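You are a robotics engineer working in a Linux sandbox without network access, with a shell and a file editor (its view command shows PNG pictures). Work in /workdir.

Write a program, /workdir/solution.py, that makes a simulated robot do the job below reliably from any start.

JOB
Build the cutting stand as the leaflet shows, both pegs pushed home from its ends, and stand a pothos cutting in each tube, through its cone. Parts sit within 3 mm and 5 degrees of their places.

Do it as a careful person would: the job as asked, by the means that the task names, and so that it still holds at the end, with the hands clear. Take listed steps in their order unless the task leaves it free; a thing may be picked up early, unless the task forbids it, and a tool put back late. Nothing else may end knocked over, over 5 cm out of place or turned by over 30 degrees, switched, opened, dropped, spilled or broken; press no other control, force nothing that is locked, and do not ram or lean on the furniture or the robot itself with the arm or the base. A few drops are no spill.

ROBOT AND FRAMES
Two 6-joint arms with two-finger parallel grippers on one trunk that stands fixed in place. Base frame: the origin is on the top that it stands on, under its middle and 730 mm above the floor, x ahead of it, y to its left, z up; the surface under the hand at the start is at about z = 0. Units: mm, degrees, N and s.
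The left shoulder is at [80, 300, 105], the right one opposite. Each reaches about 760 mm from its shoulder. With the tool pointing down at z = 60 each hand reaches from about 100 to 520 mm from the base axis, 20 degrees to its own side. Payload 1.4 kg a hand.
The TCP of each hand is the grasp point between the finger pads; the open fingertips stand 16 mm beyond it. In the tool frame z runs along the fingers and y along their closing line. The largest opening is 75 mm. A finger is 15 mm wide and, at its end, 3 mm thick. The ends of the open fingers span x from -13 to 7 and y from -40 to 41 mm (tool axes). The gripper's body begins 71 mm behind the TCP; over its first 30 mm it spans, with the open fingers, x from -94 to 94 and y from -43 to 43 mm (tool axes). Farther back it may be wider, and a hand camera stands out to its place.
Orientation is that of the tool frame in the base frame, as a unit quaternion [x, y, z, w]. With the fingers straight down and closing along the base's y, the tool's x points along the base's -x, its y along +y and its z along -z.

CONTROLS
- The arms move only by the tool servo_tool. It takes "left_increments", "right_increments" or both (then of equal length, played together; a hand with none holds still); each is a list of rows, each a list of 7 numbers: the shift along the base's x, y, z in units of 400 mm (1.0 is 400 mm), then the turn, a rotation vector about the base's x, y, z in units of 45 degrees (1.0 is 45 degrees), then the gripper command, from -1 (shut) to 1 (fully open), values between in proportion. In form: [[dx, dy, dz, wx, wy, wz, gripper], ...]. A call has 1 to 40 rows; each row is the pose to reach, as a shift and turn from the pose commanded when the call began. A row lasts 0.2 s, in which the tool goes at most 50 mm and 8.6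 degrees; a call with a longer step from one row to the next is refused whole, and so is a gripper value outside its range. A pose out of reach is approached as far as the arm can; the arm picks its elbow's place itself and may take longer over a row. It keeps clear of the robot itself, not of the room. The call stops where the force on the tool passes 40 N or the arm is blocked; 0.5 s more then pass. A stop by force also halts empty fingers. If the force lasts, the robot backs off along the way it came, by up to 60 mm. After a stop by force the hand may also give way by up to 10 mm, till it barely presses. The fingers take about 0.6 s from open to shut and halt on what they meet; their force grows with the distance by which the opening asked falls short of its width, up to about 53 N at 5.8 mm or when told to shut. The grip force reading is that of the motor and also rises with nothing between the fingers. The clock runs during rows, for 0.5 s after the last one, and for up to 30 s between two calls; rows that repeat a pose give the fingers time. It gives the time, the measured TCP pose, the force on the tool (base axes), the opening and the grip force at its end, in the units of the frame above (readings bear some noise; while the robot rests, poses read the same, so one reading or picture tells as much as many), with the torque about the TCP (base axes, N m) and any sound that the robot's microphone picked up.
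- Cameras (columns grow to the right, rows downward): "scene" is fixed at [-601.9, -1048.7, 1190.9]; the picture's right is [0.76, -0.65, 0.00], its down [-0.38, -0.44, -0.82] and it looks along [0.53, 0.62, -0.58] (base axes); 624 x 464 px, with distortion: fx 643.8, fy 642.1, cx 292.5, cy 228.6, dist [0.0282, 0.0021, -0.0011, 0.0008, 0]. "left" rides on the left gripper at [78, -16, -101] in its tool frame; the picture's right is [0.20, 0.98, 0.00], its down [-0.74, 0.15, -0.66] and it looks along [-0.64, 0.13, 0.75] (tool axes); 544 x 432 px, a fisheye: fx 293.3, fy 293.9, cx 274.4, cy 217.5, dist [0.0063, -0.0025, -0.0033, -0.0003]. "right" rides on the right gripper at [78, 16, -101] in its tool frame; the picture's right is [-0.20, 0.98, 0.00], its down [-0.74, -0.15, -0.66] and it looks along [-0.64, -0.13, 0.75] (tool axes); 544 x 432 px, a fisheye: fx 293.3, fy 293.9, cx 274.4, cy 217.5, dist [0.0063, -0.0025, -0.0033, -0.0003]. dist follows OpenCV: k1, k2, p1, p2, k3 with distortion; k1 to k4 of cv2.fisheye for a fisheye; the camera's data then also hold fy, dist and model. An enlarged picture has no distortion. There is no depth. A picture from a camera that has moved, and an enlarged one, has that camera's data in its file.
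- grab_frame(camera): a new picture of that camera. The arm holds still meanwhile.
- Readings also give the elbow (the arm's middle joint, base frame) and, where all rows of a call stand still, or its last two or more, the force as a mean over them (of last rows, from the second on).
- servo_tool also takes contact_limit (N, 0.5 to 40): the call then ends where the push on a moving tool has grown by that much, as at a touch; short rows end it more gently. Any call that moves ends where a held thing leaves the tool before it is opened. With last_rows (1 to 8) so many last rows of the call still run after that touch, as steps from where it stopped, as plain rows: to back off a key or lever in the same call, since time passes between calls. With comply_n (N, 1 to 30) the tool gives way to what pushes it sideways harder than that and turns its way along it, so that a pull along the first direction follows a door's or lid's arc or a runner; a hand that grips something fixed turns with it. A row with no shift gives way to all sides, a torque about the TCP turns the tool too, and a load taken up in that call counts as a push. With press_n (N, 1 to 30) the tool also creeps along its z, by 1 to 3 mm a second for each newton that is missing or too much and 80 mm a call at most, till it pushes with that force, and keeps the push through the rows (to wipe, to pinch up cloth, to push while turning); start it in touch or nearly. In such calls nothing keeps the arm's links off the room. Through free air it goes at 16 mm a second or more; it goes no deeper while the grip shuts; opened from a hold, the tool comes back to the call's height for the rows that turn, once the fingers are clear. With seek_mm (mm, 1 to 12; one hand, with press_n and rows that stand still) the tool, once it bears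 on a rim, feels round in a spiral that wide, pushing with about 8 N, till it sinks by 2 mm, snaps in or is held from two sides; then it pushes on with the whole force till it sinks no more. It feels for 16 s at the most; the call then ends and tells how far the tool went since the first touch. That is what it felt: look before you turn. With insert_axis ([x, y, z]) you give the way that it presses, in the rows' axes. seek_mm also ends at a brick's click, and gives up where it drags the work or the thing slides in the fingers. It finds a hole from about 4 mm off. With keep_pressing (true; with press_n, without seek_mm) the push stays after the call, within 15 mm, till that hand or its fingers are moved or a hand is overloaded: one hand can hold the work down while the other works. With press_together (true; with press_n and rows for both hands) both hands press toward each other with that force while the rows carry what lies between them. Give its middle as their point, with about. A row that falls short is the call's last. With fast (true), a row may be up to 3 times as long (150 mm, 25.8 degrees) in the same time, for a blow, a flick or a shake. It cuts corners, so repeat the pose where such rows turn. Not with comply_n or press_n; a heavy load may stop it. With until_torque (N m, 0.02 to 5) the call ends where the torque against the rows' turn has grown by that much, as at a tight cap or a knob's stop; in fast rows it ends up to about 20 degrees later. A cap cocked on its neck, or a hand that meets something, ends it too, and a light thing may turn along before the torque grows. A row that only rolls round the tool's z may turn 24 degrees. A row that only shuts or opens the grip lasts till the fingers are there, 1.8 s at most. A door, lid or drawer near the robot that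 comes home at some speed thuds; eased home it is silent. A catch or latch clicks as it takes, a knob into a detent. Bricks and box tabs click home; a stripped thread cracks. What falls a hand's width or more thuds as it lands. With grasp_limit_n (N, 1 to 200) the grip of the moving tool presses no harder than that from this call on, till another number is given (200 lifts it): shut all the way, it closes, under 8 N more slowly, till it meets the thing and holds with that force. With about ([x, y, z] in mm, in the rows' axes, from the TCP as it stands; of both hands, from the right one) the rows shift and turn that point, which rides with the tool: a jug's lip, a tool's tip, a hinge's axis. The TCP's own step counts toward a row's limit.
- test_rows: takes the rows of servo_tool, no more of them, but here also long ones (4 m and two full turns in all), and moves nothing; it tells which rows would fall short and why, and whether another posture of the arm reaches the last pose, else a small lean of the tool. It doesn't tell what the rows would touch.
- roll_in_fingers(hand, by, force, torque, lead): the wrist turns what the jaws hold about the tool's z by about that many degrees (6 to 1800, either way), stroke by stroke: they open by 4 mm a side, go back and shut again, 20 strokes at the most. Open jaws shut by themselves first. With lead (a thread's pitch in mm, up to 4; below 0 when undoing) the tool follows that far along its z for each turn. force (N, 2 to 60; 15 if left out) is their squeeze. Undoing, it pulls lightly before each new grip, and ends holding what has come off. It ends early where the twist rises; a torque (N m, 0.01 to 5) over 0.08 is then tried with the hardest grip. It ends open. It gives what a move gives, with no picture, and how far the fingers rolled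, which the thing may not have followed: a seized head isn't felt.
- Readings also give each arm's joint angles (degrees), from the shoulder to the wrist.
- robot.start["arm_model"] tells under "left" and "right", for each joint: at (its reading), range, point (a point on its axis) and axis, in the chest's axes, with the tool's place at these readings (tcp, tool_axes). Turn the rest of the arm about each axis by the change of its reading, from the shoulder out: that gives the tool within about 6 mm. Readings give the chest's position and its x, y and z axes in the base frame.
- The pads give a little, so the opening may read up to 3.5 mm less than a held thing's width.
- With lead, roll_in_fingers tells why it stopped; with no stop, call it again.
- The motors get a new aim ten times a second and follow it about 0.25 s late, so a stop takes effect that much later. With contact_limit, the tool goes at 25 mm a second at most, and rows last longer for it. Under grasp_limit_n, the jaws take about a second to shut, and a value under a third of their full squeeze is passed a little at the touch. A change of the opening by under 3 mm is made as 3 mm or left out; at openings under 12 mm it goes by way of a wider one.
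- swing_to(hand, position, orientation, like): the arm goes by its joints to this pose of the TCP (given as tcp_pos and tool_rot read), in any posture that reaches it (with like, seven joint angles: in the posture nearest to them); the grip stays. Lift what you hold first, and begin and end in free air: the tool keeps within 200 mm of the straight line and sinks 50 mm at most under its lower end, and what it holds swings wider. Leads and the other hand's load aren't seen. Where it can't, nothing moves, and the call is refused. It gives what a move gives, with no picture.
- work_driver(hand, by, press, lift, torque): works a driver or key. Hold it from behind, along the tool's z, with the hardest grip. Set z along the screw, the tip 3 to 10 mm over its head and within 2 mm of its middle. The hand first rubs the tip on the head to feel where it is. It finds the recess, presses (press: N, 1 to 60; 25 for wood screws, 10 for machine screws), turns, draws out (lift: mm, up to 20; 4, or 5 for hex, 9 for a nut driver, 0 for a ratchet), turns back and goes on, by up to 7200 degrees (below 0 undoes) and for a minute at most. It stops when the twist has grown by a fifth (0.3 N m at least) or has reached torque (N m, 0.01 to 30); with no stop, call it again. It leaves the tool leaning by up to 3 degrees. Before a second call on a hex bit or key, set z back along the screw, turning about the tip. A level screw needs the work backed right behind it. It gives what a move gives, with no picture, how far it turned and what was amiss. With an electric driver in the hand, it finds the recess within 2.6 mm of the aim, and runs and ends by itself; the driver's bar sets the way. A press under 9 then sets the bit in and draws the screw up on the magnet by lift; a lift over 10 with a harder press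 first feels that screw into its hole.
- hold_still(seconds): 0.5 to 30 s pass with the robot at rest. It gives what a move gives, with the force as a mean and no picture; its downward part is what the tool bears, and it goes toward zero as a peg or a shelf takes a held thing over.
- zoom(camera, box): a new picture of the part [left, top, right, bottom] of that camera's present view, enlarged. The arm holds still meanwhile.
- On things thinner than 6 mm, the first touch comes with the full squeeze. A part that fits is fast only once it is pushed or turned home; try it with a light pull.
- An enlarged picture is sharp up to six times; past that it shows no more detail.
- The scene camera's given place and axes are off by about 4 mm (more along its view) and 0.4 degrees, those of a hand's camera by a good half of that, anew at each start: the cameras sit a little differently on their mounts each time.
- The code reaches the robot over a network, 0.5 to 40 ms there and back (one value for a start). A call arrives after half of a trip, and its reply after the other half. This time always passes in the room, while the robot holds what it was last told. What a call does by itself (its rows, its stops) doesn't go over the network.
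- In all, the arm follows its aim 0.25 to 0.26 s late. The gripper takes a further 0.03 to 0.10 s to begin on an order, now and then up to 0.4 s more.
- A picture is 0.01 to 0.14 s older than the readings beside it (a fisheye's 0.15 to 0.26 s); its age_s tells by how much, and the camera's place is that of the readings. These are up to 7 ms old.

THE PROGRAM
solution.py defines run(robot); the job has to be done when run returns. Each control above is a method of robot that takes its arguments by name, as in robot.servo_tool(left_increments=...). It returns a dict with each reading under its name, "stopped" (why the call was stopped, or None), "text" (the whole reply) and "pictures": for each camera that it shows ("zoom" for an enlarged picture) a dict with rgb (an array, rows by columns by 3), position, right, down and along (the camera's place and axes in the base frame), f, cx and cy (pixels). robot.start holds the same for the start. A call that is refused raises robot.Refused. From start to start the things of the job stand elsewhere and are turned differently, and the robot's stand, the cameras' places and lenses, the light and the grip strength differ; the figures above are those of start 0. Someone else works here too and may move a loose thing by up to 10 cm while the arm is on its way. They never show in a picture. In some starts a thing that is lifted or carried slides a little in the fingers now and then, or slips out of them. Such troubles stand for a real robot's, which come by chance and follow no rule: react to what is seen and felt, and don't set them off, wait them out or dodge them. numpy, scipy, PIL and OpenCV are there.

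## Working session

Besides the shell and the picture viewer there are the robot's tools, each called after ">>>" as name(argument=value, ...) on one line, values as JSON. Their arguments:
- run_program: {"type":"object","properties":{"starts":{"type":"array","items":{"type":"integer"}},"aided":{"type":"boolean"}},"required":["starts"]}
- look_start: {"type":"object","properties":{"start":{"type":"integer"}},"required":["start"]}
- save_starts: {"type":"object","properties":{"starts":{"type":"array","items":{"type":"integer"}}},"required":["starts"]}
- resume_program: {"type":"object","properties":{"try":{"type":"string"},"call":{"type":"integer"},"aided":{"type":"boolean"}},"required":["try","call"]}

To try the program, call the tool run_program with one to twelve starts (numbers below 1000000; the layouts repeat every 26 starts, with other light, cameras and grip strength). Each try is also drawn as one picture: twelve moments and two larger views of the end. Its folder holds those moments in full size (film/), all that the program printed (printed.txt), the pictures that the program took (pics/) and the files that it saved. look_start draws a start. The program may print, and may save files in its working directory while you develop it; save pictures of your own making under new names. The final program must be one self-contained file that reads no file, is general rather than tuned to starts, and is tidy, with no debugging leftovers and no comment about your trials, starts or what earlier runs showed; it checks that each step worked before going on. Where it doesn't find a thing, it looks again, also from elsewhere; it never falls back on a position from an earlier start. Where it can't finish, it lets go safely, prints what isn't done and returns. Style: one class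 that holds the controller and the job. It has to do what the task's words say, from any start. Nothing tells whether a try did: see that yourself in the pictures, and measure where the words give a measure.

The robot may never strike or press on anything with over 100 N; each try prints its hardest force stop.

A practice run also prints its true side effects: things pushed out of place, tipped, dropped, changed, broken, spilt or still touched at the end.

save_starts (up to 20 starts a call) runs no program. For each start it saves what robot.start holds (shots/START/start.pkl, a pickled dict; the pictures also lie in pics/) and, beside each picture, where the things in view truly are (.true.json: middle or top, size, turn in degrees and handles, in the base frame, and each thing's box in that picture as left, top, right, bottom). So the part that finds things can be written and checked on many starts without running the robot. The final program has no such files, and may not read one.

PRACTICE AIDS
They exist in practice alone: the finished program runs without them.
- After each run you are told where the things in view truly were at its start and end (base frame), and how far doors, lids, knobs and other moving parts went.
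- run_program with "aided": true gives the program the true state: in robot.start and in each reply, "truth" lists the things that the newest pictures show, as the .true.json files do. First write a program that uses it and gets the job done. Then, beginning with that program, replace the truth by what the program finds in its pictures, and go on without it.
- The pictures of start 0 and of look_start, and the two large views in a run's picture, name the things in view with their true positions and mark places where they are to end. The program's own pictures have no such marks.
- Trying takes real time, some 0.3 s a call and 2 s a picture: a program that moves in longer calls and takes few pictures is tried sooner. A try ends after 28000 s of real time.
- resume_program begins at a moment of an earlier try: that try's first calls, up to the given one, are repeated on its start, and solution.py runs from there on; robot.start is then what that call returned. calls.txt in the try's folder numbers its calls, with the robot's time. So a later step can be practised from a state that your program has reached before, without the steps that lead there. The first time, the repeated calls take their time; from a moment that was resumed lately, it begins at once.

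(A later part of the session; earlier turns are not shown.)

>>> run_program(starts=[43,44,45,46,47,48,49,50,51])

```text
start 43: the program ran to its end; ended at 350 s after 185 calls; force stops 0; side effects: none; picture: runs/025_start43/film.png
truly, at the start (base frame, mm): walnut base board middle [443.0, -68.0, 12.0], turned -84.0 degrees; walnut rail middle [302.0, 23.0, 8.0], turned -98.0 degrees; walnut upright middle [572.0, -332.0, 64.0], turned -67.0 degrees; locking peg middle [183.0, 159.0, 9.0], turned -23.0 degrees; walnut upright middle [595.0, -387.0, 64.0], turned -67.0 degrees; locking peg middle [355.0, -456.0, 9.0], turned 107.0 degrees; brass name plate middle [625.0, -455.0, 28.0], turned -67.0 degrees; glass tube middle [607.0, 213.0, 53.0], turned 75.0 degrees; ceramic cone middle [295.0, -261.0, 15.0], turned -127.0 degrees; pothos cutting middle [449.0, 345.0, 15.0], turned -62.0 degrees; glass tube middle [595.0, 302.0, 53.0], turned 139.0 degrees; ceramic cone middle [454.0, -550.0, 15.0], turned 44.0 degrees; pothos cutting middle [394.0, 471.0, 15.0], turned -125.0 degrees; glass tube middle [429.0, 199.0, 53.0], turned -69.0 degrees; ceramic cone middle [370.0, -345.0, 15.0], turned 63.0 degrees; pothos cutting middle [582.0, 465.0, 15.0], turned 113.0 degrees
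truly, at the end (base frame, mm): walnut base board middle [443.0, -68.0, 12.0], turned -84.0 degrees; walnut rail middle [302.0, 23.0, 8.0], turned -98.0 degrees; walnut upright middle [572.0, -332.0, 64.0], turned -67.0 degrees; locking peg middle [183.0, 159.0, 9.0], turned -23.0 degrees; walnut upright middle [595.0, -387.0, 64.0], turned -67.0 degrees; locking peg middle [355.0, -456.0, 9.0], turned 107.0 degrees; brass name plate middle [625.0, -455.0, 28.0], turned -67.0 degrees; glass tube middle [607.0, 213.0, 53.0], turned 75.0 degrees; ceramic cone middle [295.0, -261.0, 15.0], turned -127.0 degrees; pothos cutting middle [449.0, 345.0, 15.0], turned -62.0 degrees; glass tube middle [595.0, 302.0, 53.0], turned 139.0 degrees; ceramic cone middle [454.0, -550.0, 15.0], turned 44.0 degrees; pothos cutting middle [394.0, 471.0, 15.0], turned -125.0 degrees; glass tube middle [429.0, 199.0, 53.0], turned -69.0 degrees; ceramic cone middle [370.0, -345.0, 15.0], turned 63.0 degrees; pothos cutting middle [582.0, 465.0, 15.0], turned 113.0 degrees
missing []

start 44: the program ran to its end; ended at 333 s after 180 calls; force stops 0; side effects: none; picture: runs/025_start44/film.png
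truly, at the start (base frame, mm): walnut base board middle [398.0, -251.0, 12.0], turned -90.0 degrees; walnut rail middle [293.0, -242.0, 8.0], turned -89.0 degrees; walnut upright middle [541.0, -557.0, 64.0], turned -88.0 degrees; locking peg middle [292.0, 176.0, 9.0], turned -70.0 degrees; walnut upright middle [542.0, -617.0, 64.0], turned -88.0 degrees; locking peg middle [335.0, -565.0, 9.0], turned 125.0 degrees; brass name plate middle [545.0, -692.0, 28.0], turned -88.0 degrees; glass tube middle [586.0, 12.0, 53.0], turned 43.0 degrees; ceramic cone middle [105.0, -496.0, 15.0], turned 174.0 degrees; pothos cutting middle [529.0, 181.0, 15.0], turned 131.0 degrees; glass tube middle [245.0, 29.0, 53.0], turned -95.0 degrees; ceramic cone middle [172.0, -479.0, 15.0], turned 161.0 degrees; pothos cutting middle [343.0, 141.0, 15.0], turned 0.0 degrees; glass tube middle [451.0, 340.0, 53.0], turned 121.0 degrees; ceramic cone middle [429.0, -636.0, 15.0], turned -57.0 degrees; pothos cutting middle [371.0, 21.0, 20.0], turned 42.0 degrees
truly, at the end (base frame, mm): walnut base board middle [398.0, -251.0, 12.0], turned -90.0 degrees; walnut rail middle [293.0, -242.0, 8.0], turned -89.0 degrees; walnut upright middle [541.0, -557.0, 64.0], turned -88.0 degrees; locking peg middle [292.0, 176.0, 9.0], turned -70.0 degrees; walnut upright middle [542.0, -617.0, 64.0], turned -88.0 degrees; locking peg middle [335.0, -565.0, 9.0], turned 125.0 degrees; brass name plate middle [545.0, -692.0, 28.0], turned -88.0 degrees; glass tube middle [586.0, 12.0, 53.0], turned 43.0 degrees; ceramic cone middle [105.0, -496.0, 15.0], turned 174.0 degrees; pothos cutting middle [529.0, 181.0, 15.0], turned 131.0 degrees; glass tube middle [245.0, 29.0, 53.0], turned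 -95.0 degrees; ceramic cone middle [172.0, -479.0, 15.0], turned 161.0 degrees; pothos cutting middle [343.0, 141.0, 15.0], turned 0.0 degrees; glass tube middle [451.0, 340.0, 53.0], turned 121.0 degrees; ceramic cone middle [429.0, -636.0, 15.0], turned -57.0 degrees; pothos cutting middle [371.0, 21.0, 20.0], turned 42.0 degrees
missing []

start 45: the program ran to its end; ended at 470 s after 242 calls; force stops 0; side effects: none; picture: runs/025_start45/film.png
truly, at the start (base frame, mm): walnut base board middle [387.0, 13.0, 12.0], turned -92.0 degrees; walnut rail middle [288.0, 0.0, 8.0], turned -90.0 degrees; walnut upright middle [539.0, -266.0, 64.0], turned -90.0 degrees; locking peg middle [169.0, 136.0, 9.0], turned 1.0 degrees; walnut upright middle [539.0, -326.0, 64.0], turned -90.0 degrees; locking peg middle [247.0, -454.0, 9.0], turned 159.0 degrees; brass name plate middle [539.0, -401.0, 28.0], turned -90.0 degrees; glass tube middle [383.0, 463.0, 53.0], turned -4.0 degrees; ceramic cone middle [431.0, -261.0, 15.0], turned 78.0 degrees; pothos cutting middle [390.0, 320.0, 2.0], turned 37.0 degrees; glass tube middle [211.0, 292.0, 53.0], turned -99.0 degrees; ceramic cone middle [468.0, -500.0, 15.0], turned 12.0 degrees; pothos cutting middle [389.0, 587.0, 15.0], turned -106.0 degrees; glass tube middle [590.0, 405.0, 53.0], turned 32.0 degrees; ceramic cone middle [176.0, -162.0, 15.0], turned -63.0 degrees; pothos cutting middle [304.0, 367.0, 2.0], turned -88.0 degrees
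truly, at the end (base frame, mm): walnut base board middle [387.0, 13.0, 12.0], turned -92.0 degrees; walnut rail middle [288.0, 0.0, 8.0], turned -90.0 degrees; walnut upright middle [539.0, -266.0, 64.0], turned -90.0 degrees; locking peg middle [169.0, 136.0, 9.0], turned 1.0 degrees; walnut upright middle [539.0, -326.0, 64.0], turned -90.0 degrees; locking peg middle [247.0, -454.0, 9.0], turned 159.0 degrees; brass name plate middle [539.0, -401.0, 28.0], turned -90.0 degrees; glass tube middle [383.0, 463.0, 53.0], turned -4.0 degrees; ceramic cone middle [431.0, -261.0, 15.0], turned 78.0 degrees; pothos cutting middle [390.0, 320.0, 2.0], turned 37.0 degrees; glass tube middle [211.0, 292.0, 53.0], turned -99.0 degrees; ceramic cone middle [468.0, -500.0, 15.0], turned 12.0 degrees; pothos cutting middle [389.0, 587.0, 15.0], turned -106.0 degrees; glass tube middle [590.0, 405.0, 53.0], turned 32.0 degrees; ceramic cone middle [176.0, -162.0, 15.0], turned -63.0 degrees; pothos cutting middle [304.0, 367.0, 2.0], turned -88.0 degrees
missing ['cutting']

start 46: the program ran to its end; ended at 331 s after 183 calls; force stops 0; side effects: none; picture: runs/025_start46/film.png
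truly, at the start (base frame, mm): walnut base board middle [413.0, -150.0, 12.0], turned -90.0 degrees; walnut rail middle [197.0, -154.0, 8.0], turned -81.0 degrees; walnut upright middle [445.0, -446.0, 64.0], turned -84.0 degrees; locking peg middle [307.0, 207.0, 9.0], turned 116.0 degrees; walnut upright middle [451.0, -506.0, 64.0], turned -84.0 degrees; locking peg middle [329.0, -186.0, 9.0], turned -116.0 degrees; brass name plate middle [458.0, -581.0, 28.0], turned -84.0 degrees; glass tube middle [412.0, 261.0, 53.0], turned -1.0 degrees; ceramic cone middle [569.0, -578.0, 15.0], turned -111.0 degrees; pothos cutting middle [334.0, 330.0, 20.0], turned -85.0 degrees; glass tube middle [451.0, 344.0, 53.0], turned 107.0 degrees; ceramic cone middle [275.0, -457.0, 15.0], turned -139.0 degrees; pothos cutting middle [649.0, 275.0, 15.0], turned 92.0 degrees; glass tube middle [408.0, 164.0, 53.0], turned -175.0 degrees; ceramic cone middle [89.0, -470.0, 15.0], turned -5.0 degrees; pothos cutting middle [305.0, 50.0, 20.0], turned 105.0 degrees
truly, at the end (base frame, mm): walnut base board middle [413.0, -150.0, 12.0], turned -90.0 degrees; walnut rail middle [197.0, -154.0, 8.0], turned -81.0 degrees; walnut upright middle [445.0, -446.0, 64.0], turned -84.0 degrees; locking peg middle [307.0, 207.0, 9.0], turned 116.0 degrees; walnut upright middle [451.0, -506.0, 64.0], turned -84.0 degrees; locking peg middle [329.0, -186.0, 9.0], turned -116.0 degrees; brass name plate middle [458.0, -581.0, 28.0], turned -84.0 degrees; glass tube middle [412.0, 261.0, 53.0], turned -1.0 degrees; ceramic cone middle [569.0, -578.0, 15.0], turned -111.0 degrees; pothos cutting middle [334.0, 330.0, 20.0], turned -85.0 degrees; glass tube middle [451.0, 344.0, 53.0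], turned 107.0 degrees; ceramic cone middle [275.0, -457.0, 15.0], turned -139.0 degrees; pothos cutting middle [649.0, 275.0, 15.0], turned 92.0 degrees; glass tube middle [408.0, 164.0, 53.0], turned -175.0 degrees; ceramic cone middle [89.0, -470.0, 15.0], turned -5.0 degrees; pothos cutting middle [305.0, 50.0, 20.0], turned 105.0 degrees
missing []

start 47: the program ran to its end; ended at 302 s after 176 calls; force stops 0; side effects: none; picture: runs/025_start47/film.png
truly, at the start (base frame, mm): walnut base board middle [432.0, -71.0, 12.0], turned -91.0 degrees; walnut rail middle [210.0, -23.0, 8.0], turned -82.0 degrees; walnut upright middle [555.0, -340.0, 64.0], turned -75.0 degrees; locking peg middle [321.0, 31.0, 9.0], turned 33.0 degrees; walnut upright middle [571.0, -398.0, 64.0], turned -75.0 degrees; locking peg middle [229.0, -350.0, 9.0], turned 153.0 degrees; brass name plate middle [590.0, -470.0, 28.0], turned -75.0 degrees; glass tube middle [300.0, 234.0, 53.0], turned -41.0 degrees; ceramic cone middle [316.0, -267.0, 15.0], turned 167.0 degrees; pothos cutting middle [458.0, 526.0, 15.0], turned -120.0 degrees; glass tube middle [182.0, 242.0, 53.0], turned -44.0 degrees; ceramic cone middle [355.0, -514.0, 15.0], turned -84.0 degrees; pothos cutting middle [316.0, 406.0, 19.0], turned -79.0 degrees; glass tube middle [363.0, 247.0, 53.0], turned 171.0 degrees; ceramic cone middle [414.0, -332.0, 15.0], turned -22.0 degrees; pothos cutting middle [250.0, 444.0, 20.0], turned -166.0 degrees
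truly, at the end (base frame, mm): walnut base board middle [432.0, -71.0, 12.0], turned -91.0 degrees; walnut rail middle [210.0, -23.0, 8.0], turned -82.0 degrees; walnut upright middle [555.0, -340.0, 64.0], turned -75.0 degrees; locking peg middle [321.0, 31.0, 9.0], turned 33.0 degrees; walnut upright middle [571.0, -398.0, 64.0], turned -75.0 degrees; locking peg middle [229.0, -350.0, 9.0], turned 153.0 degrees; brass name plate middle [590.0, -470.0, 28.0], turned -75.0 degrees; glass tube middle [300.0, 234.0, 53.0], turned -41.0 degrees; ceramic cone middle [316.0, -267.0, 15.0], turned 167.0 degrees; pothos cutting middle [458.0, 526.0, 15.0], turned -120.0 degrees; glass tube middle [182.0, 242.0, 53.0], turned -44.0 degrees; ceramic cone middle [355.0, -514.0, 15.0], turned -84.0 degrees; pothos cutting middle [316.0, 406.0, 19.0], turned -79.0 degrees; glass tube middle [363.0, 247.0, 53.0], turned 171.0 degrees; ceramic cone middle [414.0, -332.0, 15.0], turned -22.0 degrees; pothos cutting middle [250.0, 444.0, 20.0], turned -166.0 degrees
crash Refused: row 5 steps farther than a row can; nothing moved

start 48: the program ran to its end; ended at 474 s after 243 calls; force stops 0; side effects: none; picture: runs/025_start48/film.png
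truly, at the start (base frame, mm): walnut base board middle [353.0, -215.0, 12.0], turned -92.0 degrees; walnut rail middle [186.0, -194.0, 8.0], turned -94.0 degrees; walnut upright middle [492.0, -459.0, 64.0], turned -94.0 degrees; locking peg middle [344.0, 340.0, 9.0], turned 131.0 degrees; walnut upright middle [488.0, -519.0, 64.0], turned -94.0 degrees; locking peg middle [259.0, -209.0, 9.0], turned -76.0 degrees; brass name plate middle [483.0, -594.0, 28.0], turned -94.0 degrees; glass tube middle [582.0, 56.0, 53.0], turned -34.0 degrees; ceramic cone middle [68.0, -463.0, 15.0], turned -153.0 degrees; pothos cutting middle [459.0, 432.0, 20.0], turned 73.0 degrees; glass tube middle [240.0, 211.0, 53.0], turned -58.0 degrees; ceramic cone middle [351.0, -690.0, 15.0], turned -44.0 degrees; pothos cutting middle [401.0, 151.0, 20.0], turned 0.0 degrees; glass tube middle [213.0, 114.0, 53.0], turned 154.0 degrees; ceramic cone middle [586.0, -535.0, 15.0], turned -124.0 degrees; pothos cutting middle [548.0, 265.0, 15.0], turned 16.0 degrees
truly, at the end (base frame, mm): walnut base board middle [353.0, -215.0, 12.0], turned -92.0 degrees; walnut rail middle [186.0, -194.0, 8.0], turned -94.0 degrees; walnut upright middle [492.0, -459.0, 64.0], turned -94.0 degrees; locking peg middle [344.0, 340.0, 9.0], turned 131.0 degrees; walnut upright middle [488.0, -519.0, 64.0], turned -94.0 degrees; locking peg middle [259.0, -209.0, 9.0], turned -76.0 degrees; brass name plate middle [483.0, -594.0, 28.0], turned -94.0 degrees; glass tube middle [582.0, 56.0, 53.0], turned -34.0 degrees; ceramic cone middle [68.0, -463.0, 15.0], turned -153.0 degrees; pothos cutting middle [459.0, 432.0, 20.0], turned 73.0 degrees; glass tube middle [240.0, 211.0, 53.0],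 turned -58.0 degrees; ceramic cone middle [351.0, -690.0, 15.0], turned -44.0 degrees; pothos cutting middle [401.0, 151.0, 20.0], turned 0.0 degrees; glass tube middle [213.0, 114.0, 53.0], turned 154.0 degrees; ceramic cone middle [586.0, -535.0, 15.0], turned -124.0 degrees; pothos cutting middle [548.0, 265.0, 15.0], turned 16.0 degrees
missing []

start 49: the program ran to its end; ended at 349 s after 188 calls; force stops 0; side effects: none; picture: runs/025_start49/film.png
truly, at the start (base frame, mm): walnut base board middle [362.0, -75.0, 12.0], turned -89.0 degrees; walnut rail middle [259.0, -51.0, 8.0], turned -89.0 degrees; walnut upright middle [469.0, -307.0, 64.0], turned -89.0 degrees; locking peg middle [220.0, 298.0, 9.0], turned -26.0 degrees; walnut upright middle [470.0, -367.0, 64.0], turned -89.0 degrees; locking peg middle [190.0, -438.0, 9.0], turned -114.0 degrees; brass name plate middle [472.0, -442.0, 28.0], turned -89.0 degrees; glass tube middle [131.0, 30.0, 53.0], turned 152.0 degrees; ceramic cone middle [565.0, -331.0, 15.0], turned 68.0 degrees; pothos cutting middle [409.0, 381.0, 15.0], turned -127.0 degrees; glass tube middle [216.0, 224.0, 53.0], turned 24.0 degrees; ceramic cone middle [87.0, -57.0, 15.0], turned 34.0 degrees; pothos cutting middle [334.0, 544.0, 15.0], turned 33.0 degrees; glass tube middle [446.0, 37.0, 53.0], turned -90.0 degrees; ceramic cone middle [359.0, -419.0, 15.0], turned -64.0 degrees; pothos cutting middle [296.0, 223.0, 21.0], turned -61.0 degrees
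truly, at the end (base frame, mm): walnut base board middle [362.0, -75.0, 12.0], turned -89.0 degrees; walnut rail middle [259.0, -51.0, 8.0], turned -89.0 degrees; locking peg middle [220.0, 298.0, 9.0], turned -26.0 degrees; walnut upright middle [470.0, -367.0, 64.0], turned -89.0 degrees; locking peg middle [190.0, -438.0, 9.0], turned -114.0 degrees; brass name plate middle [472.0, -442.0, 28.0], turned -89.0 degrees; glass tube middle [131.0, 30.0, 53.0], turned 152.0 degrees; pothos cutting middle [409.0, 381.0, 15.0], turned -127.0 degrees; glass tube middle [216.0, 224.0, 53.0], turned 24.0 degrees; ceramic cone middle [87.0, -57.0, 15.0], turned 34.0 degrees; pothos cutting middle [334.0, 544.0, 15.0], turned 33.0 degrees; glass tube middle [446.0, 37.0, 53.0], turned -90.0 degrees; ceramic cone middle [359.0, -419.0, 15.0], turned -64.0 degrees; pothos cutting middle [296.0, 223.0, 21.0], turned -61.0 degrees; glass tube middle [267.0, 393.0, 53.0], turned 58.0 degrees; ceramic cone middle [266.0, -356.0, 15.0], turned 131.0 degrees
missing []

start 50: the program ran to its end; ended at 359 s after 188 calls; force stops 0; side effects: none; picture: runs/025_start50/film.png
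truly, at the start (base frame, mm): walnut base board middle [390.0, 129.0, 12.0], turned -91.0 degrees; walnut rail middle [275.0, 188.0, 8.0], turned -93.0 degrees; walnut upright middle [491.0, -156.0, 64.0], turned -88.0 degrees; locking peg middle [325.0, 473.0, 9.0], turned -13.0 degrees; walnut upright middle [493.0, -216.0, 64.0], turned -88.0 degrees; locking peg middle [154.0, 15.0, 9.0], turned -17.0 degrees; brass name plate middle [496.0, -290.0, 28.0], turned -88.0 degrees; glass tube middle [351.0, 418.0, 53.0], turned 131.0 degrees; ceramic cone middle [580.0, -98.0, 15.0], turned -126.0 degrees; pothos cutting middle [152.0, 468.0, 15.0], turned -55.0 degrees; glass tube middle [570.0, 447.0, 53.0], turned -131.0 degrees; ceramic cone middle [257.0, -143.0, 15.0], turned 159.0 degrees; pothos cutting middle [435.0, 432.0, 20.0], turned -2.0 degrees; glass tube middle [535.0, 658.0, 53.0], turned 1.0 degrees; ceramic cone middle [286.0, -353.0, 15.0], turned -97.0 degrees; pothos cutting middle [303.0, 657.0, 15.0], turned 146.0 degrees
truly, at the end (base frame, mm): walnut base board middle [390.0, 129.0, 12.0], turned -91.0 degrees; walnut rail middle [275.0, 188.0, 8.0], turned -93.0 degrees; walnut upright middle [491.0, -156.0, 64.0], turned -88.0 degrees; locking peg middle [325.0, 473.0, 9.0], turned -13.0 degrees; walnut upright middle [493.0, -216.0, 64.0], turned -88.0 degrees; brass name plate middle [496.0, -290.0, 28.0], turned -88.0 degrees; glass tube middle [351.0, 418.0, 53.0], turned 131.0 degrees; ceramic cone middle [580.0, -98.0, 15.0], turned -126.0 degrees; pothos cutting middle [152.0, 468.0, 15.0], turned -55.0 degrees; glass tube middle [570.0, 447.0, 53.0], turned -131.0 degrees; ceramic cone middle [257.0, -143.0, 15.0],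 turned 159.0 degrees; pothos cutting middle [435.0, 432.0, 20.0], turned -2.0 degrees; glass tube middle [535.0, 658.0, 53.0], turned 1.0 degrees; ceramic cone middle [286.0, -353.0, 15.0], turned -97.0 degrees; pothos cutting middle [303.0, 657.0, 15.0], turned 146.0 degrees; glass tube middle [167.0, 189.0, 53.0], turned 37.0 degrees
missing []

start 51: the program ran to its end; ended at 483 s after 241 calls; force stops 0; side effects: none; picture: runs/025_start51/film.png
truly, at the start (base frame, mm): walnut base board middle [438.0, -5.0, 12.0], turned -84.0 degrees; walnut rail middle [302.0, 27.0, 8.0], turned -84.0 degrees; walnut upright middle [498.0, -259.0, 64.0], turned -90.0 degrees; locking peg middle [168.0, 75.0, 9.0], turned -11.0 degrees; walnut upright middle [498.0, -319.0, 64.0], turned -90.0 degrees; locking peg middle [267.0, -256.0, 9.0], turned 112.0 degrees; brass name plate middle [498.0, -394.0, 28.0], turned -90.0 degrees; glass tube middle [434.0, 395.0, 53.0], turned -6.0 degrees; ceramic cone middle [402.0, -524.0, 15.0], turned -152.0 degrees; pothos cutting middle [452.0, 547.0, 20.0], turned 33.0 degrees; glass tube middle [147.0, 264.0, 53.0], turned -56.0 degrees; ceramic cone middle [612.0, -364.0, 15.0], turned 36.0 degrees; pothos cutting middle [342.0, 300.0, 15.0], turned 153.0 degrees; glass tube middle [179.0, 328.0, 53.0], turned 152.0 degrees; ceramic cone middle [322.0, -214.0, 15.0], turned -179.0 degrees; pothos cutting middle [319.0, 460.0, 15.0], turned -115.0 degrees
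truly, at the end (base frame, mm): walnut base board middle [438.0, -5.0, 12.0], turned -84.0 degrees; walnut rail middle [302.0, 27.0, 8.0], turned -84.0 degrees; walnut upright middle [498.0, -259.0, 64.0], turned -90.0 degrees; locking peg middle [168.0, 75.0, 9.0], turned -11.0 degrees; walnut upright middle [498.0, -319.0, 64.0], turned -90.0 degrees; locking peg middle [267.0, -256.0, 9.0], turned 112.0 degrees; brass name plate middle [498.0, -394.0, 28.0], turned -90.0 degrees; glass tube middle [434.0, 395.0, 53.0], turned -6.0 degrees; ceramic cone middle [402.0, -524.0, 15.0], turned -152.0 degrees; pothos cutting middle [452.0, 547.0, 20.0], turned 33.0 degrees; glass tube middle [147.0, 264.0, 53.0], turned -56.0 degrees; ceramic cone middle [612.0, -364.0, 15.0], turned 36.0 degrees; pothos cutting middle [342.0, 300.0, 15.0], turned 153.0 degrees; glass tube middle [179.0, 328.0, 53.0], turned 152.0 degrees; ceramic cone middle [322.0, -214.0, 15.0], turned -179.0 degrees; pothos cutting middle [319.0, 460.0, 15.0], turned -115.0 degrees
missing ['tube']
```

```bash
cd /workdir && ls && wc -l core.py dev*.py
```

```text
__pycache__
core.py
dev.py
dev_b.py
dev_collect.py
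dev_probe.py
dev_s.py
dev_x.py
lib.py
mk.sh
pics
runs
sheet.py
shots
solution.py
start0
state
tmp
vis.py
  1762 core.py
   103 dev.py
     7 dev_b.py
    35 dev_collect.py
    24 dev_probe.py
     6 dev_s.py
    16 dev_x.py
  1953 total
```

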